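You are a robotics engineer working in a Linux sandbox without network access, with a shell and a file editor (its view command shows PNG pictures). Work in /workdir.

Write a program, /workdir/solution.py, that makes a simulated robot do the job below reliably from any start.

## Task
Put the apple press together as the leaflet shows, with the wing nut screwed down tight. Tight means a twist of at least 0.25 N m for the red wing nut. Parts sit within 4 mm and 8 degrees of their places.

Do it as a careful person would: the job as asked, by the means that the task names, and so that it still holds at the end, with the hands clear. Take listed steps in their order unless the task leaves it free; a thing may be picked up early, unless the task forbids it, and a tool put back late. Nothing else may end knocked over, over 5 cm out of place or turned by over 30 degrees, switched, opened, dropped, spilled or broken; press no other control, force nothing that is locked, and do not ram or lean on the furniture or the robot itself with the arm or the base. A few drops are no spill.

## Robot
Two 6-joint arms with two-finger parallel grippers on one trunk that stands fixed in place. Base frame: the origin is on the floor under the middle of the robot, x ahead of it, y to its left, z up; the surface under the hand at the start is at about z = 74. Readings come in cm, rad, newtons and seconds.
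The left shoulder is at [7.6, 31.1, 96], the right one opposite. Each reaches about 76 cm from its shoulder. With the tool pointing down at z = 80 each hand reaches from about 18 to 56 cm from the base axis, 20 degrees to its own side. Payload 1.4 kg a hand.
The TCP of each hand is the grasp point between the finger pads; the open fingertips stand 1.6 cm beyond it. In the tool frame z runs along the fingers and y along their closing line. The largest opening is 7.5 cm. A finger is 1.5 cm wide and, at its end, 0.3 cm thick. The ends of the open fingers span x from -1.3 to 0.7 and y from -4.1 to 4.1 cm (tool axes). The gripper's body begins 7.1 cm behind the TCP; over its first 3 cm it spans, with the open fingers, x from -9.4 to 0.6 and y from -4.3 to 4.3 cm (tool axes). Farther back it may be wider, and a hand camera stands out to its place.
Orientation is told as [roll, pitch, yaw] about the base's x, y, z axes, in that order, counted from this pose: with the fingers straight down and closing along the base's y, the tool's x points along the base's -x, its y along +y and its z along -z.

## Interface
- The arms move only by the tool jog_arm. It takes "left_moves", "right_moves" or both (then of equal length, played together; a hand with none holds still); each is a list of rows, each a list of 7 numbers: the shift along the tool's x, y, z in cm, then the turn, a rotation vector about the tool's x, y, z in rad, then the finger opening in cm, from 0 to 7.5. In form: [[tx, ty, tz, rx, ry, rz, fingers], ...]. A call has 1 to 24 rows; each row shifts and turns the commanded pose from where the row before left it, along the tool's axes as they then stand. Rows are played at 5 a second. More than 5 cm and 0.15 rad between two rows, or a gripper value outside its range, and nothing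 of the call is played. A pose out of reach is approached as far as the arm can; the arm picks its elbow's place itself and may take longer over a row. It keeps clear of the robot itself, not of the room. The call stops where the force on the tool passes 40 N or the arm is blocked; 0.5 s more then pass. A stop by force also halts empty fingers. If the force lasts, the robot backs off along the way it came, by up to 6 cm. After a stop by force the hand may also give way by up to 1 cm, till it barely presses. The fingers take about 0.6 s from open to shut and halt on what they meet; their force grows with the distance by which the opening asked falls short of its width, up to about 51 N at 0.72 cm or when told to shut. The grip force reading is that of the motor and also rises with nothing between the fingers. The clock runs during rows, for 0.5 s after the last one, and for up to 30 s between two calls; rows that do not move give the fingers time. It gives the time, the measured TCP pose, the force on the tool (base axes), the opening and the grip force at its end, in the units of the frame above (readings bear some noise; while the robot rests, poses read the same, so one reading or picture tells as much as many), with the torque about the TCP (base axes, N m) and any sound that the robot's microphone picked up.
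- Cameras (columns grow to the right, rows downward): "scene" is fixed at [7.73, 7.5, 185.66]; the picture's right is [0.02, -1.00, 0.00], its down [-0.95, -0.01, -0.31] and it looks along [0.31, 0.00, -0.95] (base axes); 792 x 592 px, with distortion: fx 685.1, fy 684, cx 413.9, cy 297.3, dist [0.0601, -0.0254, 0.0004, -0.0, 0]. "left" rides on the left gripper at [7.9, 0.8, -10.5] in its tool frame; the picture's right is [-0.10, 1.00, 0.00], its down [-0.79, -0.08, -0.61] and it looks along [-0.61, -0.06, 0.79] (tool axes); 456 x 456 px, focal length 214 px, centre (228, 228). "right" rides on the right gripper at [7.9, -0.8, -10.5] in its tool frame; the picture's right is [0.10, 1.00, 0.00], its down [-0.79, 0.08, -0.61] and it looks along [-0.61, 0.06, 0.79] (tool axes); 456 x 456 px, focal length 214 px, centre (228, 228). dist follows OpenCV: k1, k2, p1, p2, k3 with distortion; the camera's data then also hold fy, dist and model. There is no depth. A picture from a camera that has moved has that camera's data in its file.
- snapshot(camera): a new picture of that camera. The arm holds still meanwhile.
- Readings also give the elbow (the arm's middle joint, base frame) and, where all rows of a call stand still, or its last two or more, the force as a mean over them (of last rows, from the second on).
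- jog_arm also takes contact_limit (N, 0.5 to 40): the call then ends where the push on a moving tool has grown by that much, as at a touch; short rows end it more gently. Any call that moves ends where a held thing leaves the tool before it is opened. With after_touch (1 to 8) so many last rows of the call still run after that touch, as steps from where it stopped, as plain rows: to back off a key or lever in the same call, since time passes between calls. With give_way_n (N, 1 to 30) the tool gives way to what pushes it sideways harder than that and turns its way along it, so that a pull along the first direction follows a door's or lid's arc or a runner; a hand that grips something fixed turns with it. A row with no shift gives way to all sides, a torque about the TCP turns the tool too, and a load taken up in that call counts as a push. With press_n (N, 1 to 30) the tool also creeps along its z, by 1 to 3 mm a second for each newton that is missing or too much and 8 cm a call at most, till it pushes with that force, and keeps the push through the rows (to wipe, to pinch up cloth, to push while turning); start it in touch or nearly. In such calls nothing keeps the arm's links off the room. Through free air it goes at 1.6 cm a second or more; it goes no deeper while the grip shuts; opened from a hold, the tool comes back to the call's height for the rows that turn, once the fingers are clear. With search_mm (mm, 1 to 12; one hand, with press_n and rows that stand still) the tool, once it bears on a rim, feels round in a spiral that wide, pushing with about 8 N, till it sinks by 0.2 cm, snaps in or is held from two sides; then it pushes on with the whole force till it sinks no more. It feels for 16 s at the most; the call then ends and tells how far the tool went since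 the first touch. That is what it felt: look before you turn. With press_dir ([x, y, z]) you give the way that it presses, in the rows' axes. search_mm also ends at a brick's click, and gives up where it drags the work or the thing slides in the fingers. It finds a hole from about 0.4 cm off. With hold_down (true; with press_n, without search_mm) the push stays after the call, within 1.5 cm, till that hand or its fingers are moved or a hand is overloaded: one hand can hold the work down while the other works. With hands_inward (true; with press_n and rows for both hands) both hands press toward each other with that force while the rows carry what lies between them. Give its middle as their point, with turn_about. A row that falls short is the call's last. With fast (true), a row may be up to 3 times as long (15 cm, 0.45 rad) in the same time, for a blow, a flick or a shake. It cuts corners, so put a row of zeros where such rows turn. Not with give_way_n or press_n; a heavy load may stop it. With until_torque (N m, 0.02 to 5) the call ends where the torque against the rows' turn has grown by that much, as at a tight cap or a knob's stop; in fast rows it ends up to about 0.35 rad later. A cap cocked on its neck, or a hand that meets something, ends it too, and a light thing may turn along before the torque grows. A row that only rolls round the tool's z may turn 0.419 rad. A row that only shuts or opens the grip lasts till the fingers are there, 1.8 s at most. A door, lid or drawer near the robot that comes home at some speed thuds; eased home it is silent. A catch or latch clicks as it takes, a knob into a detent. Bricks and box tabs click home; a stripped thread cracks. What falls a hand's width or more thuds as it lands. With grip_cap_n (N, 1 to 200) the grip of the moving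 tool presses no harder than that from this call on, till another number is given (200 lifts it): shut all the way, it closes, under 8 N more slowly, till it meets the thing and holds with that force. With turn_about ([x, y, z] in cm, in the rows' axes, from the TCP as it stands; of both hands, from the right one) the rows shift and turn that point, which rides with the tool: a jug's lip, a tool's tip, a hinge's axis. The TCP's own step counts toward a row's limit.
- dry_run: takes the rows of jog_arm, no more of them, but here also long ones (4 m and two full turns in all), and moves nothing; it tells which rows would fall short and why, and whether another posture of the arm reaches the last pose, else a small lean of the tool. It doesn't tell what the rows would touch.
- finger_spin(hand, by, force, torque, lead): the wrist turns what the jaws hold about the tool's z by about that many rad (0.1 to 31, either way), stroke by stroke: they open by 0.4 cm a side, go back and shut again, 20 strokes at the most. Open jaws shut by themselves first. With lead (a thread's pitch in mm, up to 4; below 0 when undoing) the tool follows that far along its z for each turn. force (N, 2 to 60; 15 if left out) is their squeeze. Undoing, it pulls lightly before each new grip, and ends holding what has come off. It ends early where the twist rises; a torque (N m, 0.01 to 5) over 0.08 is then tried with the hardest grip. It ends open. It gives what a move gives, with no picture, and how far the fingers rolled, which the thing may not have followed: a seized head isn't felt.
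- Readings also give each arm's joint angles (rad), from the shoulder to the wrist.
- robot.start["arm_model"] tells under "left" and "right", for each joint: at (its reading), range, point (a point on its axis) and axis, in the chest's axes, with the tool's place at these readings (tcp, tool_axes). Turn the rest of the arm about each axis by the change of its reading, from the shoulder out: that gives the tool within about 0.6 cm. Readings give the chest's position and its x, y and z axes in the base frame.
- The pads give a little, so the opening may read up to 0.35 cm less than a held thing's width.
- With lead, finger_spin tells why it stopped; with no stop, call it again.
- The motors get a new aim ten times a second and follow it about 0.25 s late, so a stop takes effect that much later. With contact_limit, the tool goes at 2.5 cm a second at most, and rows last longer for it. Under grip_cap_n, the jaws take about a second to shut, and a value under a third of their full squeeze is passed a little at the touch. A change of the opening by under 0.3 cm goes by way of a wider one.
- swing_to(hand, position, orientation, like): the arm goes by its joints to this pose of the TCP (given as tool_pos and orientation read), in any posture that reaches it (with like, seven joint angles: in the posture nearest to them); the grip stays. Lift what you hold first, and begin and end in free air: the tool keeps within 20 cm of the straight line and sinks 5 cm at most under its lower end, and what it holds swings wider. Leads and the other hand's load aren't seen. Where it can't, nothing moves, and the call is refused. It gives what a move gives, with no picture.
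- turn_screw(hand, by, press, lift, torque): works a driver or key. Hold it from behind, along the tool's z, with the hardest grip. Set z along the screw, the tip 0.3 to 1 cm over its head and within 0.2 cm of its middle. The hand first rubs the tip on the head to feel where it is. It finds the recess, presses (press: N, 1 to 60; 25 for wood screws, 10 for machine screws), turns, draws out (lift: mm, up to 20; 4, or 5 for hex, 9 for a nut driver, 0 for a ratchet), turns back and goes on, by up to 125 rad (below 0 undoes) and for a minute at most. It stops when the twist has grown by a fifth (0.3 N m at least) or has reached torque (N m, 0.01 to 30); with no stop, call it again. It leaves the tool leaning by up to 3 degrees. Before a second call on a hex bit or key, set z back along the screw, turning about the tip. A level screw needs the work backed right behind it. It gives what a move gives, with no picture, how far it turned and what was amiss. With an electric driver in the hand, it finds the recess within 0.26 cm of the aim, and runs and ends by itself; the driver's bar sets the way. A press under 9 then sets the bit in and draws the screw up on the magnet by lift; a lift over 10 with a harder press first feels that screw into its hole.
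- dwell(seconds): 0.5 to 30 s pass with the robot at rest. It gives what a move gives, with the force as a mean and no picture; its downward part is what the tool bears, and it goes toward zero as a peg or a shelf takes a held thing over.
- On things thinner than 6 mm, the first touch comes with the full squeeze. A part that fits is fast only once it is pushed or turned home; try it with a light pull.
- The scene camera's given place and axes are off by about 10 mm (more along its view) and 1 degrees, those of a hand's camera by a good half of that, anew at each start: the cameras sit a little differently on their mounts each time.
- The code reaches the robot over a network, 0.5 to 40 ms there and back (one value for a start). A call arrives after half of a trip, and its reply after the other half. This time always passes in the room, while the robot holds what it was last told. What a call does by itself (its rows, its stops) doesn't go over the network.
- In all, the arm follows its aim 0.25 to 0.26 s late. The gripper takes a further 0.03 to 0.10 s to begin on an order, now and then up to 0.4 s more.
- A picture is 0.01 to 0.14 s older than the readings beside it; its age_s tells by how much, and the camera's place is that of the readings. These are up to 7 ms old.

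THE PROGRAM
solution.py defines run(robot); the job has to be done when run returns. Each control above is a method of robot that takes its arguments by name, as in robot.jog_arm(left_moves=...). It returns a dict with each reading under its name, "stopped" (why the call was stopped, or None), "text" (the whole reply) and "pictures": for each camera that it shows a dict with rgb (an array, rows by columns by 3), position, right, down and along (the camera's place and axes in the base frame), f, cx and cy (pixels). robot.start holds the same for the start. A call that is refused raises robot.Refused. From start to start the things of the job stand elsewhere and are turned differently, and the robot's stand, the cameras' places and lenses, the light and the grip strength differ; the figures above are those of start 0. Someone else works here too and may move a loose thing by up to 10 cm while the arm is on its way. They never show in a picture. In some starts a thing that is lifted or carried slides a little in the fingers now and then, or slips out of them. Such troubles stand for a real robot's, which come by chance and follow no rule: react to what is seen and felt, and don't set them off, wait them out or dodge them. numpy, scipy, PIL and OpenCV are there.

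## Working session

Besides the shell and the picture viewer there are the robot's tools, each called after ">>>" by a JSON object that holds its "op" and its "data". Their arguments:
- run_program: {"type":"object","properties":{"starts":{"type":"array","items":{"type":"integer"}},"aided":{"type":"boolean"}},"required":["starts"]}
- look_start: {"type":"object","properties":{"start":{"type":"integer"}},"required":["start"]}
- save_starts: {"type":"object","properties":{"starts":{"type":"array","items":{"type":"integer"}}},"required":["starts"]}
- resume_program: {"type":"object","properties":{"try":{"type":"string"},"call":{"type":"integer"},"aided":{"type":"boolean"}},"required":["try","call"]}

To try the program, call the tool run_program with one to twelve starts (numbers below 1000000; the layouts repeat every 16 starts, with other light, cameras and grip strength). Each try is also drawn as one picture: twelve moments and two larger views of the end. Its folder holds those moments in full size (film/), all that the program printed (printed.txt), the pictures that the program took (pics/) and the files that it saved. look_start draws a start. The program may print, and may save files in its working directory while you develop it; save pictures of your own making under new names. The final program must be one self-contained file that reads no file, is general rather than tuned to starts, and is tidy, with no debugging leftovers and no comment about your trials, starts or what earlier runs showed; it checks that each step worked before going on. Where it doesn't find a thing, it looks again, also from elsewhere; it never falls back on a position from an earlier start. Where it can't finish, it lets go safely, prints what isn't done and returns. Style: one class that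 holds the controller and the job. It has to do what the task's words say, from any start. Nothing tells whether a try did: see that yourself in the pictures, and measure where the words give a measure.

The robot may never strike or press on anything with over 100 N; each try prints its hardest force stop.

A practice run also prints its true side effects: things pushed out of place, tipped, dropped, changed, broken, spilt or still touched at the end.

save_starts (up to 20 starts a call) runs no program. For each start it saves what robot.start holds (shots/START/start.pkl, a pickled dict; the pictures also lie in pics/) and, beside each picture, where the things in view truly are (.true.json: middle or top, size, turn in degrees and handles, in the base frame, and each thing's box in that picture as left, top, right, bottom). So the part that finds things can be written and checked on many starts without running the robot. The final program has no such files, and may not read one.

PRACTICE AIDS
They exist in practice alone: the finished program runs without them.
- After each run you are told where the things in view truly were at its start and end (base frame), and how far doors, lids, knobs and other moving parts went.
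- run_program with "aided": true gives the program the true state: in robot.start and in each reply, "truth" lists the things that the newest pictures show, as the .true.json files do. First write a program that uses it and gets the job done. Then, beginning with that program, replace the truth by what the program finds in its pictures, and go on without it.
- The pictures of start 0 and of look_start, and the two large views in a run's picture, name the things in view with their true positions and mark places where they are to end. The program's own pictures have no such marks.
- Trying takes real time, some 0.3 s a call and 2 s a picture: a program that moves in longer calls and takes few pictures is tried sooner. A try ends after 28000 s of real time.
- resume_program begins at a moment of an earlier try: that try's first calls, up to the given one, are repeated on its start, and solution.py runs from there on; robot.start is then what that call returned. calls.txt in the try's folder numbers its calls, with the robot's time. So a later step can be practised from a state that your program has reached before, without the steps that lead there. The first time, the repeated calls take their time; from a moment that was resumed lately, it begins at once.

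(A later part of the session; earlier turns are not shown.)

```bash
cd /workdir && cat src/a_geo.py
```

```text
"""Builds the apple press: ten staves, hoop, plate, two spacers, collar and wing nut.

Lengths are in cm and angles in rad, in the robot's base frame. Poses are 4 x 4 matrices.
"""
from collections import Counter
from itertools import product
from types import SimpleNamespace

import cv2
import numpy as np
from scipy.linalg import block_diag
from scipy.ndimage import uniform_filter
from scipy.sparse.csgraph import dijkstra
from scipy.spatial.transform import Rotation

HANDS = ("left", "right")
SIDE = {"left": 1.0, "right": -1.0}
OTHER = {"left": "right", "right": "left"}
UP = np.array([0.0, 0.0, 1.0])
DEG = np.pi / 180

# The press. Heights hold for a table top at TABLE.
TABLE = 74.0
FLOOR, RING_TOP, RIM_TOP, SPINDLE_TOP = 78.0, 79.6, 79.4, 91.75
SOCKET_RADIUS, TRAY_RADIUS, SPINDLE_RADIUS = 5.8, 9.9, 0.6
STAVE = np.array([0.6, 1.4, 5.0])
RACK, RACK_FLOOR = np.array([10.5, 5.6, 1.4]), 75.0
NUT_START, NUT_SEAT, PITCH = 91.52, 90.5, 0.175

# The arm.
UPPER, FORE, FORE_BEND = 26.4, np.hypot(24.5, 6.0), np.arctan2(6.0, 24.5)
JOINT_LOW = np.array([-2.5, -1.536, 0.24, -1.536, -1.536, -2.059])
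JOINT_HIGH = np.array([2.5, 2.059, 3.054, 1.536, 1.536, 2.059])
OPEN = 7.5


# ---------------------------------------------------------------- poses and kinematics

def turn(axis, angle):
    """Rotation matrix about one coordinate axis."""
    c, s = np.cos(angle), np.sin(angle)
    i, j = (axis + 1) % 3, (axis + 2) % 3
    matrix = np.eye(3)
    matrix[i, i], matrix[i, j], matrix[j, i], matrix[j, j] = c, -s, s, c
    return matrix


def pose(position=(0, 0, 0), rotation=None):
    matrix = np.eye(4)
    matrix[:3, 3] = position
    if rotation is not None:
        matrix[:3, :3] = rotation
    return matrix


def upright(x, y, z, yaw=0.0):
    return pose((x, y, z), turn(2, yaw))


def inverse(frame):
    return pose(-frame[:3, :3].T @ frame[:3, 3], frame[:3, :3].T)


def carry(frame, points):
    return np.asarray(points, float) @ frame[:3, :3].T + frame[:3, 3]


def shifted(frame, shift):
    return pose(frame[:3, 3] + shift, frame[:3, :3])


def small(step):
    """Pose made of a shift and a rotation vector."""
    return pose(step[:3], cv2.Rodrigues(np.array(step[3:6], float))[0])


def steps(frame):
    """The shift and the rotation vector of a pose."""
    return np.r_[frame[:3, 3], Rotation.from_matrix(frame[:3, :3]).as_rotvec()]


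def nudged(frame, step):
    """The frame shifted, and turned about its own origin, in the base's axes."""
    return pose(frame[:3, 3] + step[:3], small(step)[:3, :3] @ frame[:3, :3])


def nudge_between(frame, other):
    return steps(pose(other[:3, 3] - frame[:3, 3], other[:3, :3] @ frame[:3, :3].T))


def unit(vectors):
    return vectors / (np.linalg.norm(vectors, axis=-1, keepdims=True) + 1e-9)


def yaw_of(frame):
    return np.arctan2(frame[1, 0], frame[0, 0])


def lean_of(frame):
    return np.arccos(np.clip(frame[2, 2], -1, 1))


def wrap(angle, period=2 * np.pi):
    return (angle + period / 2) % period - period / 2


def bearing(hand, point):
    """The direction of a point from the arm's shoulder."""
    return np.arctan2(point[1] - 30.0 * SIDE[hand], point[0] - 6.0)


def tool(position, heading, tilt):
    """Tool pose with a level closing line; the fingers tilt from straight down toward the heading."""
    return pose(position, turn(2, heading) @ turn(1, np.pi - tilt))


def chain(hand, q):
    """The tool's pose, and points along the arm, at joint angles q."""
    rotation = turn(2, q[0])
    shoulder = np.array([6.0, 30.0 * SIDE[hand], 96.0]) + 2.0 * rotation[:, 0]
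    rotation = rotation @ turn(1, q[1])
    elbow = shoulder + UPPER * rotation[:, 2]
    rotation = rotation @ turn(1, q[2] - np.pi / 2)
    wrist = elbow + rotation @ [24.5, 0, 6.0]
    rotation = rotation @ turn(1, q[3])
    cross = wrist + 7.4 * rotation[:, 0]
    motor = cross + 6.0 * rotation[:, 2]
    rotation = rotation @ turn(2, q[4]) @ turn(0, q[5])
    frame = pose(cross + rotation @ [16.63, 0, -4.4], rotation @ turn(1, np.pi / 2))
    return frame, np.array([shoulder, elbow, wrist, motor])


def forward(hand, q):
    return chain(hand, q)[0]


def joints(hand, frame):
    """Joint angles for a tool pose, and how many cm of reach are left."""
    x, y, z = frame[:3, :3].T
    cross = frame[:3, 3] - 16.63 * z - 4.4 * x - [6.0, 30.0 * SIDE[hand], 96.0]
    swing = np.arctan2(cross[1], cross[0])
    out = np.array([np.cos(swing), np.sin(swing), 0.0])
    yaw = np.arcsin(np.clip(out[0] * z[1] - out[1] * z[0], -1, 1))
    pitch = np.arctan2(-z[2], z @ out)
    axis = np.sin(pitch) * out + np.cos(pitch) * UP
    far, high = cross @ out - 2.0 - 7.4 * np.cos(pitch), cross[2] + 7.4 * np.sin(pitch)
    spare = UPPER + FORE - np.hypot(far, high)
    span = np.clip(np.hypot(far, high), 2.0, UPPER + FORE - 1e-6)
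    lift = np.pi / 2 - np.arctan2(high, far) - np.arccos((UPPER**2 + span**2 - FORE**2) / (2 * UPPER * span))
    elbow = np.pi + FORE_BEND - np.arccos((UPPER**2 + FORE**2 - span**2) / (2 * UPPER * FORE))
    q = np.array([swing, lift, elbow, wrap(pitch - lift - elbow + np.pi / 2), yaw, np.arctan2(y @ axis, -x @ axis)])
    return q, spare


def ease(hand, frame):
    """Positive where a pose lies well inside the arm's range; 1 and more is comfortable."""
    q, spare = joints(hand, frame)
    limits = min((q - JOINT_LOW).min(), (JOINT_HIGH - q).min(), 1.35 - abs(q[4]))
    return min((spare - 0.5) / 2.0, (limits - 0.07) / 0.15)


# ---------------------------------------------------------------- solids and clearance

def box(frame, half, tint=(0, 0, 0)):
    """A box. Its tint is a mix of red, green and blue that is higher on it than around it."""
    return SimpleNamespace(frame=frame, half=np.asarray(half, float), bore=None, tint=tint)


def prism(frame, profile, half_thickness, tint=(0, 0, 0)):
    """A convex profile in the frame's x and z, drawn out along y. For clearances it counts as its box."""
    profile = np.insert(np.array(profile, float), 1, 0, axis=1)
    middle = (profile.max(0) + profile.min(0)) / 2
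    solid = box(frame @ pose(middle), profile.max(0) - middle + [0, half_thickness, 0], tint)
    solid.profile = profile - middle
    return solid


def faces(solid):
    """The corners of a box's or prism's profile and its planes: one from each corner on, and the two ends."""
    corners = getattr(solid, "profile", solid.half * [(1, 0, 1), (1, 0, -1), (-1, 0, -1), (-1, 0, 1)])
    normals = (np.roll(corners, -1, 0) - corners)[:, ::-1] * [-1, 0, 1]
    normals = normals / np.linalg.norm(normals, axis=1, keepdims=True)
    ends = [(0, side, 0, -solid.half[1]) for side in (1, -1)]
    return corners, np.vstack([np.c_[normals, -(normals * corners).sum(1)], ends])


def tube(frame, radius, low, high, bore=0.0, tint=(0, 0, 0)):
    """A cylinder along the frame's z, with a bore."""
    return SimpleNamespace(frame=frame @ pose((0, 0, (low + high) / 2)),
                           half=np.array([radius, radius, (high - low) / 2]), bore=bore, tint=tint)


def rod(start, end, radius):
    along = (end - start) / np.linalg.norm(end - start)
    rotation = turn(2, np.arctan2(along[1], along[0])) @ turn(1, np.arccos(along[2]))
    return tube(pose(start, rotation), radius, -0.6 * radius, np.linalg.norm(end - start) + 0.6 * radius)


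def put(frame, solids):
    return [SimpleNamespace(**{**vars(solid), "frame": frame @ solid.frame}) for solid in solids]


def distance(solid, points):
    """Signed distance of points from a solid."""
    local = (points - solid.frame[:3, 3]) @ solid.frame[:3, :3]
    if solid.bore is None:
        over = np.abs(local) - solid.half
    else:
        radius = np.hypot(local[:, 0], local[:, 1])
        side = np.maximum(radius - solid.half[0], solid.bore - radius if solid.bore else -np.inf)
        over = np.stack([side, np.abs(local[:, 2]) - solid.half[2]], 1)
    return np.sqrt((np.maximum(over, 0) ** 2).sum(1)) + np.minimum(over.max(1), 0)


def skin(solid, spacing=0.9):
    """Balls (x, y, z, radius) on the surface of a solid."""
    ticks = [np.linspace(-h, h, int(np.ceil(2 * h / spacing)) + 1) for h in solid.half]
    if solid.bore is None:
        points = np.array(list(product(*ticks)))
        points = points[(np.abs(points) > solid.half - 1e-6).any(1)]
    else:
        points = np.array([(r * np.cos(a), r * np.sin(a), z) for r in {solid.half[0], solid.bore} - {0}
                           for a in np.linspace(0, 2 * np.pi, int(2 * np.pi * r / spacing) + 4) for z in ticks[2]])
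    return np.c_[carry(solid.frame, points), np.zeros(len(points))]


def finger_section(z):
    """The back edge and the thickness of a finger at height z of the tool."""
    back = np.interp(z, [-6.3, -5.7, -5.0, -4.0, -2.2, 0.0, 1.6], [-9.5, -9.5, -7.0, -5.0, -3.2, -1.55, -0.45])
    return back, np.interp(z, [-5.0, -3.0, -1.2, 0.0, 1.6], [2.45, 1.6, 0.8, 0.6, 0.3])


def gripper_balls():
    """Balls on one shut finger and on the rest of the hand, in the tool frame."""
    finger = []
    for z in np.linspace(1.6, -6.3, 13):
        back, thick = finger_section(z)
        finger += [(x, y, z, 0.0) for x in np.linspace(back, 0.7, int((0.7 - back) / 0.9) + 2) for y in (0, thick)]
    body = skin(box(pose((-4.4, 0, -7.8)), (5.05, 4.3, 1.5)), 1.1)
    rest = [(-4.3, 0, z, 3.1) for z in (-11, -13.5, -16, -18.5)] + [(x, 0, -12.5, 0.9) for x in range(-1, 8)]
    return np.array(finger), np.vstack([body, rest, [(8.7, 0, -12.2, 2.3), (7.9, 0, -10.8, 1.3)]])


FINGER_BALLS, BODY_BALLS = gripper_balls()
FINGERS = box(pose((-1.5, 0, -2.3)), (2.5, 4.6, 4))


def hand_balls(opening):
    finger = FINGER_BALLS + [0, opening / 2, 0, 0]
    return np.vstack([finger, finger * [1, -1, 1, 1], BODY_BALLS])


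def placed(frame, balls):
    return np.c_[carry(frame, balls[:, :3]), balls[:, 3]]


def gaps(balls, solids, enough=3.0):
    """The gap between the balls and each solid, told up to `enough`."""
    points, result = balls[:, :3], np.full(len(solids), float(enough))
    low, high = (points - balls[:, 3:]).min(0), (points + balls[:, 3:]).max(0)
    for k, solid in enumerate(solids):
        middle, extent = solid.frame[:3, 3], np.abs(solid.frame[:3, :3]) @ solid.half + enough
        if (middle - extent < high).all() and (middle + extent > low).all():
            result[k] = min(enough, (distance(solid, points) - balls[:, 3]).min())
    return result


def gap(balls, solids, enough=3.0):
    return gaps(balls, solids, enough).min(initial=enough)


def arm_balls(hand, frame, balls):
    """Balls on the forearm and the wrist, and the given ones on the tool, for a pose of the tool."""
    _, elbow, wrist, motor = chain(hand, joints(hand, frame)[0])[1]
    links = np.vstack([np.linspace(elbow, wrist, 6), np.linspace(wrist, motor, 3)])
    return np.vstack([placed(frame, balls), np.c_[links, np.full(len(links), 4.0)]])


def arm_solids(hand, frame):
    """An arm without its fingers."""
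    points = chain(hand, joints(hand, frame)[0])[1]
    links = [rod(start, end, 4.5) for start, end in zip(points, points[1:])]
    return links + put(frame, [box(pose((-4.4, 0, -7.8)), (5.2, 5.5, 1.8)), tube(pose((-4.3, 0, 0)), 3.3, -21, -8),
                               box(pose((4.5, 0, -12.2)), (6, 1.9, 1.9))])


def route(hand, start, goal, balls, solids, lowly, random):
    """The corners of a way of the tool that keeps clear of the solids, or None. `lowly` is the cost of going high."""
    def room(frame):
        return gap(arm_balls(hand, frame, balls), solids, 5.0)

    def spare(frame):
        if ease(hand, frame) < least:
            return -1.0
        needed = [own + 0.25 * max(0, np.linalg.norm(frame[:3, 3] - end) - 1) for end, own in ends]
        return room(frame) - min(2.5, *needed)

    def clear(first, second):
        change = nudge_between(first, second)
        length, part = np.linalg.norm(change[:3]) + 20 * np.linalg.norm(change[3:]) + 1e-6, 0.0
        while part < 1:
            left = spare(nudged(first, part * change))
            if left < 0:
                return False
            part += max(left, 0.7) / length
        return True

    ends = [(frame[:3, 3], room(frame) - 0.15) for frame in (start, goal)]
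    least = min(0, ease(hand, start), ease(hand, goal)) - 0.1
    low, postures = min(start[2, 3], goal[2, 3]), [joints(hand, frame)[0] for frame in (start, goal)]
    line = [nudged(start, part * nudge_between(start, goal)) for part in np.linspace(0, 1, 6)]
    fresh = [shifted(frame, (low + height - frame[2, 3]) * UP) for frame in line for height in (2.5, 6, 10, 14, 18, 23)]
    fresh += [shifted(frame, height * UP) for frame in (start, goal) for height in (1.5, 4)]
    fresh += [forward(hand, q) for q in np.linspace(*postures, 5)[1:-1]]
    corners, verdicts = [start, goal], {}
    for width in (0.2, 0.4, 0.7, 1.0):
        corners += [frame for frame in fresh if spare(frame) > 0]
        points = np.array(corners)[:, :3, 3]
        turns = Rotation.from_matrix(np.array(corners)[:, :3, :3]).as_quat()
        lengths = np.linalg.norm(points[:, None] - points, axis=2) + 30 * np.arccos(np.minimum(np.abs(turns @ turns.T), 1))
        lengths = 1 + lengths * (1 + lowly * np.maximum((points[:, 2:] + points[:, 2]) / 2 - low, 0))
        for _ in range(200):
            for (a, b), verdict in verdicts.items():
                lengths[a, b] = lengths[b, a] = lengths[a, b] if verdict else np.inf
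            before, way = dijkstra(lengths, indices=1, return_predecessors=True)[1], [0]
            if before[0] < 0:
                break
            while way[-1] != 1:
                way.append(before[way[-1]])
            for leg in zip(way, way[1:]):
                if leg not in verdicts:
                    verdicts[leg] = clear(*(corners[k] for k in leg))
                if not verdicts[leg]:
                    break
            else:
                return [corners[k] for k in way]
        drawn = postures[0] + random.uniform(-0.1, 1.1, (50, 1)) * (postures[1] - postures[0])
        fresh = [forward(hand, q) for q in drawn + width * random.standard_normal((50, 6))]
    return None


def paced(corners):
    """Poses along a way, one to a row, closer together near its ends."""
    legs = [nudge_between(first, second) for first, second in zip(corners, corners[1:])]
    marks = np.cumsum([0] + [max(np.linalg.norm(leg[:3]) / 2.6, np.linalg.norm(leg[3:]) / 0.085, 1e-3) for leg in legs])
    rows = np.arange(1, int(marks[-1]) + 6)
    strides = np.minimum(np.minimum(rows, rows[::-1]), 4)
    parts = np.interp(marks[-1] * strides.cumsum() / strides.sum(), marks, np.arange(len(marks))) * (1 - 1e-9)
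    return [nudged(corners[int(part)], part % 1 * legs[int(part)]) for part in parts]
```

```bash
cd /workdir && sed -n 1,270p src/b_vis.py
```

```text
# ---------------------------------------------------------------- pictures

EDGE_BIAS = 0.25  # pixels by which all edges of a thing may show too far in or out


def view_of(picture):
    left, _, right = np.linalg.svd(np.array([picture["right"], picture["down"], picture["along"]]).T)
    given = pose(picture["position"], left @ right)
    return SimpleNamespace(given=given, frame=given, rgb=np.asarray(picture["rgb"], np.float32)[..., :3],
                           focal=np.array([picture["f"], picture.get("fy", picture["f"])]),
                           centre=np.array([picture["cx"], picture["cy"]]) - 0.5, dist=picture.get("dist"))


def project(view, points):
    local = (points - view.frame[:3, 3]) @ view.frame[:3, :3]
    flat = np.clip(local[..., :2] / np.maximum(local[..., 2:], 1e-3), -3, 3)
    if view.dist is not None:
        k1, k2, p1, p2, k3 = view.dist
        x, y = flat[..., 0], flat[..., 1]
        r = np.minimum(x * x + y * y, 1.5)
        scale = 1 + r * (k1 + r * (k2 + r * k3))
        flat = np.stack([x * scale + 2 * p1 * x * y + p2 * (r + 2 * x * x),
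                         y * scale + p1 * (r + 2 * y * y) + 2 * p2 * x * y], -1)
    return view.centre + view.focal * flat


def in_picture(view, pixels, border=4):
    return ((pixels > border) & (pixels < np.array(view.rgb.shape[1::-1]) - 1 - border)).all(-1)


def sample(image, pixels):
    pixels = pixels.astype(np.float32)
    return cv2.remap(image, pixels[..., 0], pixels[..., 1], cv2.INTER_CUBIC, borderMode=cv2.BORDER_REPLICATE)


def hides(solid, eye, points, margin=0.1):
    """Which points the solid hides from the eye."""
    start = carry(inverse(solid.frame), eye)
    ray = (points - eye) @ solid.frame[:3, :3]
    near, far = np.zeros(len(ray)), 1 - 0.1 / np.linalg.norm(ray, axis=1)
    if solid.bore is None:
        planes = solid.planes if hasattr(solid, "planes") else faces(solid)[1]
    else:
        planes = np.array([[0, 0, 1, -solid.half[2]], [0, 0, -1, -solid.half[2]]])
        a, b = (ray[:, :2] ** 2).sum(1) + 1e-9, ray[:, :2] @ start[:2]
        square = b * b - a * (start[:2] @ start[:2] - (solid.half[0] + margin) ** 2)
        root = np.sqrt(np.maximum(square, 0))
        near, far = np.maximum(near, (-b - root) / a), np.minimum(far, (root - b) / a)
    rate = ray @ planes[:, :3].T
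    crossing = (margin - planes[:, :3] @ start - planes[:, 3]) / np.where(np.abs(rate) < 1e-9, 1e-9, rate)
    near = np.maximum(near, np.where(rate <= -1e-9, crossing, -np.inf).max(1))
    far = np.minimum(far, np.where(rate > -1e-9, crossing, np.inf).min(1))
    hit = near < far
    if solid.bore:
        ends = [np.linalg.norm(start[:2] + t[:, None] * ray[:, :2], axis=1) for t in (near, far)]
        hit &= np.maximum(*ends) > solid.bore - margin
    return hit


def hidden(solids, eye, points, margin=0.1):
    covered = np.zeros(len(points), bool)
    for solid in solids:
        covered |= hides(solid, eye, points, margin)
    return covered


def shown(view, points, screens):
    """Which points lie in a picture with nothing in front of them."""
    eye = view.frame[:3, 3]
    seen = in_picture(view, project(view, points)) & ((points - eye) @ view.frame[:3, 2] > 1)
    seen[seen] = ~hidden(screens, eye, points[seen], 0.2)
    return seen


def hand_screens(frame, opening):
    """A hand's body and fingers, as they stand in a camera's way."""
    screens = [box(frame @ pose((-4.3, 0, -7.9)), (5.3, 4.4 + opening / 4, 1.9)),
               tube(frame @ pose((-4.3, 0, 0)), 3.2, -20, -8)]
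    for side in (1, -1):
        finger = box(frame @ pose((0, side * opening / 2, 0)), (0, 0, 0))
        finger.planes = np.array([[1, 0, 0.06, -1.0], [0, -side, 0, 0], [0, 0, 1, -1.6], [0, 0, -1, -7],
                                  [-0.81, 0, 0.586, -1.32], [0, 0.95 * side, 0.3, -0.85]])
        screens.append(finger)
    return screens


# An edge sample is a row of: point, tangent, way into the thing, tint (all zero: any change of colour).

def line_edges(start, end, inward, tint, spacing):
    start, end = np.asarray(start, float), np.asarray(end, float)
    length = np.linalg.norm(end - start)
    count = max(3, int(length / spacing))
    along = np.linspace(0.22, length - 0.22, count)[:, None] / length
    return np.c_[start + along * (end - start), np.tile(np.r_[(end - start) / length, inward, tint], (count, 1))]


def circle_edges(radius, z, inward, tint, spacing):
    angle = np.linspace(0, 2 * np.pi, max(20, int(2 * np.pi * radius / spacing)), endpoint=False)
    out = np.c_[np.cos(angle), np.sin(angle), 0 * angle]
    return np.c_[radius * out + z * UP, np.cross(UP, out), inward * -out, np.tile(tint, (len(out), 1))]


def box_edges(solid, eye, spacing):
    corners, planes = faces(solid)
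    sides, across, lines, found = planes[:-2, :3], solid.half * [0, 1, 0], [], []
    for k, corner in enumerate(corners):
        lines.append((corner - across, corner + across, sides[k - 1], sides[k]))
        lines += [(corner + way * across, corners[k + 1 - len(corners)] + way * across, sides[k], np.array([0, way, 0]))
                  for way in (1, -1)]
    for start, end, first, second in lines:
        sight = (eye - (start + end) / 2) / np.linalg.norm(eye - (start + end) / 2)
        least, most = sorted([sight @ first, sight @ second])
        if np.linalg.norm(end - start) > 0.55 and most > 0 and (least <= 0 or least > 0.12 and first @ second < 0.3):
            inward, tint = (-(first + second), solid.tint) if least <= 0 else (first - second, (0, 0, 0))
            found.append(line_edges(start, end, inward, tint, spacing))
    return found


def tube_edges(solid, eye, spacing):
    radius, high = solid.half[0], solid.half[2]
    found = []
    for end in (1, -1):
        rim = circle_edges(radius, end * high, 1, solid.tint, spacing)
        wall_seen = ((rim[:, :3] - eye) * rim[:, 6:9]).sum(1) > 0
        face_seen = end * eye[2] > high
        rim[:, 8] = -end
        if face_seen:
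            rim[wall_seen, 8], rim[wall_seen, 9:] = end, 0
            if solid.bore:
                found.append(circle_edges(solid.bore, end * high, -1, (0, 0, 0), spacing))
        found.append(rim[wall_seen | face_seen])
    away = np.hypot(eye[0], eye[1])
    if away > radius and high > 0.3:
        for side in (1, -1):
            out = turn(2, np.arctan2(eye[1], eye[0]) + side * np.arccos(radius / away))[:, 0]
            found.append(line_edges(radius * out - high * UP, radius * out + high * UP, -out, solid.tint, spacing))
    return found


def moved_edges(frame, edges):
    rotation = frame[:3, :3].T
    return np.c_[carry(frame, edges[:, :3]), edges[:, 3:6] @ rotation, edges[:, 6:9] @ rotation, edges[:, 9:]]


def outline(solids, eye, spacing=0.45):
    """Samples of the edges that solids show to the eye."""
    found = []
    for solid in solids:
        maker = box_edges if solid.bore is None else tube_edges
        parts = maker(solid, carry(inverse(solid.frame), eye), spacing)
        edges = moved_edges(solid.frame, np.vstack(parts + [np.zeros((0, 12))]))
        found.append(edges[~hidden([other for other in solids if other is not solid], eye, edges[:, :3], 0.04)])
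    return np.vstack(found)


def traced(view, frame, shape, screens):
    """The visible edges of a shape: pixels, inward normals, tints and how the pixels follow a nudge."""
    eye = view.frame[:3, 3]
    edges = moved_edges(frame, shape(carry(inverse(frame), eye)))
    edges = edges[in_picture(view, project(view, edges[:, :3])) & ~hidden(screens, eye, edges[:, :3], 0.15)]
    points = edges[:, :3]
    pixels = project(view, points)
    slope = np.stack([project(view, points + 0.01 * axis) - pixels for axis in np.eye(3)], -1) / 0.01
    tangent, inward = (np.einsum("nij,nj->ni", slope, edges[:, k:k + 3]) for k in (3, 6))
    normal = tangent[:, ::-1] * [-1, 1] / (np.linalg.norm(tangent, axis=1, keepdims=True) + 1e-9)
    normal *= np.where((normal * inward).sum(1) < 0, -1, 1)[:, None]
    follow = np.concatenate([slope, np.cross((points - frame[:3, 3])[:, None], slope)], -1)
    return pixels, normal, edges[:, 9:], follow


def edge_offsets(view, pixels, normal, tint, reach):
    """How far along its normal the picture's edge lies from each sample, and how strong it is."""
    ticks = np.arange(-reach - 0.75, reach + 0.76, 0.25)
    line = pixels[:, None] + ticks[:, None] * normal[:, None]
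    across = normal[:, None, ::-1] * [-1, 1]
    profile = sum(sample(view.rgb, line + k * across) for k in (-1, 0, 1)) / 3
    change = profile[:, 4:] - profile[:, :-4]
    size = np.linalg.norm(change, axis=2) / np.sqrt(3)
    signed = (change * tint[:, None]).sum(2)
    strength = np.where(tint.any(1)[:, None], np.clip(2 * signed, 0, size), size)
    strength = strength * 100 / (profile.mean((1, 2))[:, None] + 50)
    before, here, after = strength[:, :-2], strength[:, 1:-1], strength[:, 2:]
    ticks = ticks[3:-3]
    merit = np.where((here > before) & (here >= after), np.sqrt(here) * np.exp(-0.7 * (ticks / reach) ** 2), 0)
    pick = np.arange(len(pixels)), merit.argmax(1)
    bend = np.minimum(before[pick] - 2 * here[pick] + after[pick], -1e-6)
    offset = ticks[pick[1]] + 0.125 * np.clip((before[pick] - after[pick]) / bend, -1, 1)
    return offset, np.where(merit[pick] > 0, here[pick], 0)


def rough_nudges(view, pixels, normal, tint, follow, doubt, random):
    """The nudges within the doubt that lay the samples best on the picture's edges."""
    soft = cv2.GaussianBlur(view.rgb, (0, 0), 1.1)
    scale = 100 / 8 / (cv2.blur(soft.mean(2), (9, 9))[..., None] + 50)
    slopes = np.concatenate([cv2.Sobel(soft, -1, 1, 0) * scale, cv2.Sobel(soft, -1, 0, 1) * scale], 2)
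    slopes = (slopes / (np.linalg.norm(slopes, axis=2, keepdims=True) + 4.0)).reshape(-1, 6)
    some = random.permutation(len(pixels))[:160]
    pixels, normal, tint, follow = pixels[some], normal[some].astype(np.float32), tint[some], follow[some]
    signed, tint = tint.any(1), (tint / (np.linalg.norm(tint, axis=1, keepdims=True) + 1e-9)).astype(np.float32)
    root, (rows, columns) = np.linalg.cholesky(doubt), view.rgb.shape[:2]
    motion = (follow @ root).reshape(-1, 6)

    def merit(draws):
        at = np.rint(pixels + (draws @ motion.T).reshape(len(draws), -1, 2)).astype(np.int32)
        found = slopes[np.clip(at[..., 1], 0, rows - 1) * columns + np.clip(at[..., 0], 0, columns - 1)]
        across = found[..., :3] * normal[:, :1] + found[..., 3:] * normal[:, 1:]
        size = np.sqrt((across**2).sum(2))
        size -= 0.7 * np.sqrt(np.maximum((found**2).sum(2) - size**2, 0))
        agreement = np.where(signed, np.minimum(3 * (across * tint).sum(2), size), size)
        return np.maximum(agreement, -0.1).mean(1) - 0.003 * (draws**2).sum(1)

    spread, axes = np.linalg.eigh(motion.T @ motion / len(pixels))
    spread = np.sqrt(np.maximum(spread, 1e-9))
    count = int(np.clip(12 * np.maximum(spread / 1.2, 1).prod(), 200, 9000))
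    draws = np.vstack([np.zeros(6), 1.25 * random.standard_normal((count, 6))])
    merits = np.concatenate([merit(draws[k:k + 1000]) for k in range(0, len(draws), 1000)])
    for keep, width in ((40, 2.0), (24, 1.4), (16, 1.0), (10, 0.7), (6, 0.5)):
        best = np.argsort(-merits)[:keep]
        draws, merits = draws[best], merits[best]
        trials = draws[:, None] + (random.standard_normal((keep, 40, 6)) * np.minimum(0.5, width / spread)) @ axes.T
        trials[:, 0] = draws
        results = merit(trials.reshape(-1, 6)).reshape(keep, -1)
        draws, merits = trials[np.arange(keep), results.argmax(1)], results.max(1)
    return draws[np.argsort(-merits)[:2]] @ root.T


def fit(view, frame, shape, doubt, screens=()):
    """Finds a shape near a pose whose nudge has the covariance `doubt`.

    Gives the pose, what doubt is left, and the share of the visible samples that lie on an edge.
    """
    best = SimpleNamespace(frame=frame, doubt=doubt, share=0.0, count=0, merit=-np.inf)
    trace = traced(view, frame, shape, screens)
    if len(trace[0]) < 12:
        return best
    firmness = np.linalg.inv(doubt)
    for step in [*rough_nudges(view, *trace, doubt, np.random.default_rng(0)), np.zeros(6)]:
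        for reach in (3.0, 2.0, 1.5, 1.25, 1.25):
            pixels, normal, tint, follow = traced(view, nudged(frame, step), shape, screens)
            if len(pixels) < 12:
                break
            offset, strength = edge_offsets(view, pixels, normal, tint, reach)
            slope, change = np.c_[np.einsum("ni,nij->nj", normal, follow), np.ones(len(pixels))], np.zeros(7)
            for _ in range(4):
                miss = offset - slope @ change
                weight = 3.0 * strength**2 / (strength**2 + 36) / (1 + (3.0 * miss / reach) ** 2) ** 2
                left = np.linalg.inv(block_diag(firmness, EDGE_BIAS**-2) + slope.T @ (weight[:, None] * slope))
                change = left @ (slope.T @ (weight * offset) - np.r_[firmness @ step, 0])
            step = step + change[:6]
        else:
            good = strength**2 / (strength**2 + 9) * np.exp(-((offset - slope @ change) / 0.7) ** 2)
            merit = good.sum() / (len(good) + 20) - 0.003 * (step @ firmness @ step + (change[6] / EDGE_BIAS) ** 2)
            if merit > best.merit:
                best = SimpleNamespace(frame=nudged(frame, step), doubt=left[:6, :6], share=good.mean(), count=len(good),
                                       merit=merit)
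    return best


def spread(shift, lean, axes=np.eye(3), pivot=(0, 0, 0)):
    """Covariance of a nudge, from the deviations of its shift and of its turn about a pivot, along given axes."""
    both = np.kron(np.eye(2), axes)
    both[:3, 3:] = np.cross(pivot, axes.T).T
    return both @ np.diag(np.r_[np.broadcast_to(shift, 3), np.broadcast_to(lean, 3)] ** 2) @ both.T


# ---------------------------------------------------------------- the parts

def inner_points(solids, count=80):
```

```bash
cd /workdir && sed -n 271,510p src/b_vis.py
```

```text
    points = np.random.default_rng(0).uniform(-7.5, 7.5, (100000, 3))
    return points[np.min([distance(solid, points) for solid in solids], 0) < -0.15][:count]


HERE = np.eye(4)
HALF_TURNS = [upright(0, 0, 0, yaw) for yaw in (0, np.pi)]
ALL_TURNS = [upright(0, 0, 0, yaw * DEG) for yaw in range(0, 360, 5)]
REDDISH, WARM, GREENISH, BRIGHT = (1, 0, 0), (1, 0, -1), (-1, 1, 0), (0.33, 0.33, 0.33)
SOCKETS = [upright(0, 0, 0, np.pi / 2 + k * np.pi / 5) @ pose((SOCKET_RADIUS, 0, FLOOR + STAVE[2] - RING_TOP))
           for k in range(10)]
RACK_PLACES = [pose((4.2 * column, 3.0 * row, RACK_FLOOR + STAVE[2] - TABLE))
               for row in (-1, 1) for column in range(-2, 3)]
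SPINDLE = tube(HERE, SPINDLE_RADIUS, FLOOR - RING_TOP, SPINDLE_TOP - RING_TOP)
BASE_SOLIDS = [tube(HERE, TRAY_RADIUS, TABLE - RING_TOP, FLOOR - RING_TOP), tube(HERE, 7.0, -2, 0, 4.8),
               tube(HERE, TRAY_RADIUS, -2, RIM_TOP - RING_TOP, 9.5), box(pose((-11, 0, -1.3)), (1.5, 1.8, 1.1)), SPINDLE]
RACK_SOLID = box(pose((0, 0, RACK[2])), RACK, (0, 1, -1))
LEAFLET = box(pose(rotation=turn(1, 0.51)) @ pose((0, 0, 15.1)), (0.05, 21.0, 15.1), BRIGHT)
WING = [(1.15, 1.87), (1.96, 3.0), (2.68, 3.0), (3.0, 2.75), (3.0, 1.65), (2.06, 0.53), (1.15, 0.42)]
FIXTURES = ("base", "leaflet", "rack")
SOLIDS = {
    "base": BASE_SOLIDS,
    "leaflet": [LEAFLET],
    "rack": [RACK_SOLID],
    "stave": [box(HERE, STAVE - 0.02)],
    "hoop": [tube(HERE, 7.1, 0, 1.9, 4.75)],
    "plate": [tube(HERE, 4.5, 0, 1.8, 0.65, WARM), tube(HERE, 2.0, 1.8, 4.3, 0.65)],
    "spacer": [tube(HERE, 2.6, 0, 3.5, 0.65, WARM)],
    "collar": [tube(HERE, 1.8, 0, 1.2, 0.65, (0, 1, -1))],
    "nut": [tube(HERE, 1.25, 0.08, 1.85, 0.6, (1, -1, 0)), *(prism(turned, WING, 0.35, (1, -1, 0)) for turned in HALF_TURNS)],
}
SKINS = {kind: np.vstack([skin(solid) for solid in solids]) for kind, solids in SOLIDS.items() if kind not in FIXTURES}
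BODIES = {kind: inner_points(SOLIDS[kind][:1 if kind == "plate" else None]) for kind in SKINS}  # of the part's colour
# What turns a part into itself: about its axis, and end for end.
TURNS = {kind: HALF_TURNS if kind in ("stave", "nut") else ALL_TURNS for kind in SKINS}
FLIPS = {kind: pose(2 * SOLIDS[kind][0].frame[:3, 3], turn(0, np.pi)) for kind in ("stave", "hoop", "spacer", "collar")}


def place(kind, frame, mouth, play=0.4):
    """Where a part goes, in the base's frame, the height over it at which it enters, and how far off it may sit."""
    return SimpleNamespace(kind=kind, frame=frame, mouth=mouth, play=play)


PLACES = [place("stave", socket, RING_TOP - FLOOR, 0.5) for socket in SOCKETS]
PLACES += [place("hoop", pose((0, 0, 86.35 - RING_TOP)), 1.65)]
PLACES += [place(kind, pose((0, 0, seat - RING_TOP)), SPINDLE_TOP - seat)
           for kind, seat in (("plate", FLOOR), ("spacer", 82.3), ("spacer", 85.8), ("collar", 89.3), ("nut", NUT_START))]


def flat_base_edges():
    """The edges on top of the socket ring and of the tray's rim."""
    wide, side = np.tan(np.pi / 10), []
    for radius, half, way in ((6.8, 6.8 * wide, -1), (4.82, 4.82 * wide, 1), (6.445, 1.44, 1), (5.165, 1.44, -1)):
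        side.append(line_edges((radius, -half, 0), (radius, half, 0), (way, 0, 0), REDDISH, 0.55))
    side += [line_edges((5.25, 1.44 * way, 0), (6.35, 1.44 * way, 0), (0, way, 0), REDDISH, 0.5) for way in (1, -1)]
    ring = [moved_edges(upright(0, 0, 0, yaw_of(socket)), np.vstack(side)) for socket in SOCKETS]
    return np.vstack(ring + [circle_edges(9.5, RIM_TOP - RING_TOP, -1, (0, 1, 0), 0.7)])


FLAT_BASE_EDGES = flat_base_edges()


def base_shape(eye):
    rim = circle_edges(TRAY_RADIUS, RIM_TOP - RING_TOP, 1, GREENISH, 0.5)
    edges = np.vstack([FLAT_BASE_EDGES, rim[((rim[:, :3] - eye) * rim[:, 6:9]).sum(1) < 0]])
    edges = edges[(edges[:, 0] > -9) | (np.abs(edges[:, 1]) > 2.2)]
    return np.vstack([edges[~hides(SPINDLE, eye, edges[:, :3], 0.15)], outline([SPINDLE], eye)])


def shape_of(solids, spacing=0.45):
    return lambda eye: outline(solids, eye, spacing)


# ---------------------------------------------------------------- finding things by colour

CELL = 0.3
GRID = np.dstack(np.meshgrid(np.arange(18, 90, CELL), np.arange(-54, 54, CELL), indexing="ij"))
PATCH = np.dstack(np.meshgrid(*[np.arange(-85, 86) * CELL] * 2, [0.0], indexing="ij")).reshape(-1, 3)
# The height at which a thing shows, the range of its colour and its footprint.
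LOOKS = {
    "base": (79.0, (-9, -9, -9), (-0.2, 9, 9), tube(HERE, TRAY_RADIUS, -1, 1, 6.8)),
    "rack": (76.8, (0.055, -9, -9), (0.2, -0.14, 9), box(HERE, RACK)),
    "stave": (79.0, (0.04, -0.42, -9), (0.135, -0.09, 9), box(HERE, STAVE)),
    "hoop": (75.6, (-0.16, -0.06, -0.3), (-0.035, 0.16, 0.33), tube(HERE, 7.1, -1, 1, 4.75)),
    "plate": (75.2, (0.13, -9, -9), (0.36, -0.15, 9), tube(HERE, 4.5, -1, 1, 2.0)),
    "spacer": (76.0, (0.15, -9, -9), (0.36, -0.15, 9), tube(HERE, 2.6, -1, 1)),
    "collar": (74.8, (-0.03, -9, -9), (0.15, -0.34, 9), tube(HERE, 1.8, -1, 1)),
    "nut": (75.5, (0.38, -9, -9), (9, 9, 9), box(HERE, (2.6, 0.8, 1))),
}
# From the logs of red, green and blue to a redness and a blueness that shade leaves alone, and a brightness.
COLOUR_AXES = np.float32([[1, -0.95, 0], [0, -1.15, 1], [0, 1, 0]])


def colour_match(view, kind, screens):
    """For each pixel, from 1 where it has a thing's colour to -1 where it hasn't. Colours count from the bare table's."""
    _, low, high, _ = LOOKS[kind]
    colours = np.log(cv2.GaussianBlur(view.rgb, (0, 0), 0.6) + 50) @ COLOUR_AXES.T
    table = np.array(list(product(range(26, 71), range(-44, 45), [TABLE + 0.5])))
    bare = sample(colours, project(view, table)[None])[0][shown(view, table, screens)]
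    bare = bare[(np.abs(bare[:, 0] - 0.3) < 0.27) & (bare[:, 2] > 4.35)]
    if not len(bare):
        return 0 * colours[..., 0]
    colours -= np.median(bare, 0)
    return np.clip((np.minimum(colours - low, high - colours) / [0.02, 0.05, 0.1]).min(2), -1, 1).astype(np.float32)


def colour_map(view, kind, screens):
    """Over a level grid: 1 where the picture has a thing's colour, -1 where it hasn't and 0 where it is screened."""
    points = np.dstack([GRID, np.full(GRID.shape[:2], LOOKS[kind][0])])
    match = sample(colour_match(view, kind, screens), project(view, points))
    return (shown(view, points, screens) * np.sign(match)).astype(np.float32)


def candidates(colours, kind, most=3):
    """Level poses at which a colour map has a patch of the thing's size."""
    height, _, _, footprint = LOOKS[kind]
    seen, match = np.abs(colours), np.maximum(colours, 0)
    yaws = np.arange(0, np.pi, 0.12) if footprint.bore is None else [0.0]
    scores = []
    for yaw in yaws:
        away = distance(footprint, PATCH @ turn(2, yaw)).reshape(171, 171)
        inside, around = (away < 0) / (away < 0).sum(), (np.abs(away - 1.5) < 1) / (np.abs(away - 1.5) < 1).sum()
        covered, visible, spilt = (cv2.filter2D(image, -1, weights, borderType=cv2.BORDER_CONSTANT)
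                                   for image, weights in ((match, inside), (seen, inside), (match, around)))
        scores.append(covered / (0.75 * visible + 0.25) - 0.6 * spilt)
    score, turned, found = np.max(scores, 0), np.argmax(scores, 0), []
    while len(found) < most and score.max() > 0.25:
        at = np.unravel_index(score.argmax(), score.shape)
        found.append(upright(*GRID[at], height, yaws[turned[at]]))
        score[np.linalg.norm(GRID - GRID[at], axis=2) < footprint.half[:2].max() + 1] = 0
    return found


def leaflet_spot(view, base):
    """The level pose beyond the base at which the leaflet's outline best parts a white inside from a darker outside."""
    ticks = np.linspace(-0.9, 0.9, 7)
    rim = np.array([row for way in (1, -1) for tick in ticks for row in ((0, way, tick, 0, way, 0), (0, tick, way, 0, 0, way))])
    sides = [carry(LEAFLET.frame, rim[:, :3] * LEAFLET.half + 0.7 * way * rim[:, 3:]) for way in (-1, 1)]
    spots = GRID[::3, ::3][(np.abs(GRID[::3, ::3] - base[:2, 3] - [18, 0]) < [10, 28]).all(2)]
    spots, eye = np.c_[spots, np.full(len(spots), TABLE)], view.frame[:3, 3]
    whiteness, best = np.log(cv2.GaussianBlur(view.rgb, (0, 0), 1.0).min(2) + 20), (-np.inf, None)
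    for yaw in np.arange(-0.5, 0.5, 0.04):
        inner, outer = (spots[:, None] + side @ turn(2, yaw).T for side in sides)
        pixels = project(view, inner), project(view, outer)
        seen = in_picture(view, pixels[0]) & in_picture(view, pixels[1]) & ((inner - eye) @ view.frame[:3, 2] > 1)
        score = (seen * np.clip(sample(whiteness, pixels[0]) - sample(whiteness, pixels[1]), -0.1, 0.25)).sum(1)
        best = max(best, (score.max(), upright(*spots[score.argmax()], yaw)), key=lambda found: found[0])
    return best[1]


def on_table(view, frame, height):
    """The level pose at a height that shows where the frame does."""
    eye = view.frame[:3, 3]
    ray = frame[:3, 3] - eye
    return upright(*(eye + ray * (height - eye[2]) / ray[2]), yaw_of(frame))


# ---------------------------------------------------------------- finding a part that has fallen

VOXEL, CORNER, VOXELS = 0.5, np.array([20, -54, TABLE - 0.75]), (132, 216, 44)
RESTING = np.array([turn(axis, angle * np.pi / 2) for axis, angle in ((0, 0), (0, 0), (0, 1), (1, 1), (0, 2))])


def new_tally(solids):
    """A count, over the space on and around the solids, of how far pictures speak for a part's being there."""
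    points = CORNER + VOXEL * np.indices(VOXELS).reshape(3, -1).T
    free = np.min([distance(solid, points) for solid in solids], 0)
    near = (free > 0) & (free < 7)
    return SimpleNamespace(points=points[near], near=near, support=free[near] < 2.5,
                           votes=np.where(near, 0, np.where(free < -0.2, -4, 0)).astype(np.float32))


def vote(tally, view, alike, tabletop):
    """Counts a picture in. The part's colour counts little in front of things that are alike, or off the table."""
    seen = shown(view, tally.points, view.screens)
    points, eye = tally.points[seen], view.frame[:3, 3]
    pixels = np.rint(project(view, points)).astype(int)
    votes = view.match[pixels[:, 1], pixels[:, 0]]
    rays = points[votes > 0] - eye
    ends = eye + rays * (TABLE - eye[2]) / np.minimum(rays[:, 2:], -1e-3)
    beyond = np.array([cv2.pointPolygonTest(tabletop, end, True) < -12 for end in ends[:, :2].tolist()], bool)
    votes[votes > 0] *= np.where(beyond | hidden(alike, eye, ends, 0.3), 0.3, 1)
    tally.votes[np.flatnonzero(tally.near)[seen]] += np.where(votes > 0, votes, 1.5 * votes)


def colour_at(view, kind, frame):
    """How well a picture has a part's colour where it would show the part at a pose, from -1 to 1."""
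    points = carry(frame, BODIES[kind])
    match = sample(view.match, project(view, points)[None])[0][shown(view, points, view.screens)]
    return match.sum() / (len(match) + 1)


def borne(kind, frame, solids):
    """Whether the solids would bear a part at a pose: it is in none of them, and has its middle over what it touches."""
    points = placed(frame, SKINS[kind])[:, :3]
    away = np.min([distance(solid, points) for solid in solids], 0)
    touching = points[away < 1.0, :2].astype(np.float32)
    return -1.0 < away.min() < 1.0 and cv2.pointPolygonTest(cv2.convexHull(touching), points.mean(0)[:2].tolist(), True) > -0.8


def likeliest(tally, centre, reach, tried=()):
    """The best-voted point that could bear a part, within reach of a centre and away from those tried, and its votes."""
    votes = uniform_filter(tally.votes.clip(-0.5, 2).reshape(VOXELS), 3).ravel()[tally.near]
    away = np.linalg.norm((tally.points - centre)[:, :2], axis=1)
    wanted = tally.support & (away < reach)
    for spot in tried:
        wanted &= np.linalg.norm(tally.points - spot, axis=1) > 4
    votes = np.where(wanted, votes / (1 + (away / 30) ** 2), -np.inf)
    return tally.points[votes.argmax()], votes.max()


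def guesses(tally, kind, spot, random, most=10):
    """Poses near a spot, unlike each other, in which a part lies low and best fills the well-voted space."""
    def merit(rotations, positions):
        points = positions[..., None, :] + body @ np.swapaxes(rotations, -1, -2)
        cells = np.ravel_multi_index(np.moveaxis(np.rint((points - CORNER) / VOXEL).astype(int), -1, 0), VOXELS, "clip")
        return (tally.votes[cells].clip(-3, 3) - 0.05 * points[..., 2]).mean(-1)

    body, count = BODIES[kind], 12000
    weights = tally.votes[tally.near].clip(1e-3, 3) ** 3 * (np.linalg.norm(tally.points - spot, axis=1) < 4)
    loose = np.arange(count) % 2 == 0
    rotations = Rotation.from_rotvec(random.uniform(0, 2 * np.pi, (count, 1)) * UP).as_matrix() @ random.choice(RESTING, count)
    rotations[loose] = Rotation.from_quat(random.standard_normal((loose.sum(), 4))).as_matrix()
    positions = random.choice(tally.points, count, p=weights / weights.sum(dtype=float))
    positions = positions - np.einsum("nij,nj->ni", rotations, random.choice(body, count))
    merits = merit(rotations, positions)
    for keep, width in ((400, 1.0), (200, 0.7), (120, 0.5), (120, 0.3)):
        best = np.concatenate([np.argsort(np.where(loose == sort, -merits, np.inf))[:keep // 2] for sort in (False, True)])
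        nudges = width * random.standard_normal((keep, 30, 6)) * (np.arange(30) > 0)[:, None]
        nudges[~loose[best], :, 3:5] = 0
        turns = Rotation.from_rotvec(0.2 * nudges[..., 3:].reshape(-1, 3)).as_matrix().reshape(keep, 30, 3, 3)
        rotations, positions, loose = turns @ rotations[best, None], positions[best, None] + 0.6 * nudges[..., :3], loose[best]
        merits = merit(rotations, positions)
        rotations, positions, merits = (values[np.arange(keep), merits.argmax(1)] for values in (rotations, positions, merits))
    found = []
    for k in np.argsort(0.15 * loose - merits):
        frame = pose(positions[k], rotations[k])
        if all(np.min([distance(solid, carry(frame, body)) for solid in put(other, SOLIDS[kind])], 0).max() > 0.35
               for other in found):
            found.append(frame)
    return found[:most]
```

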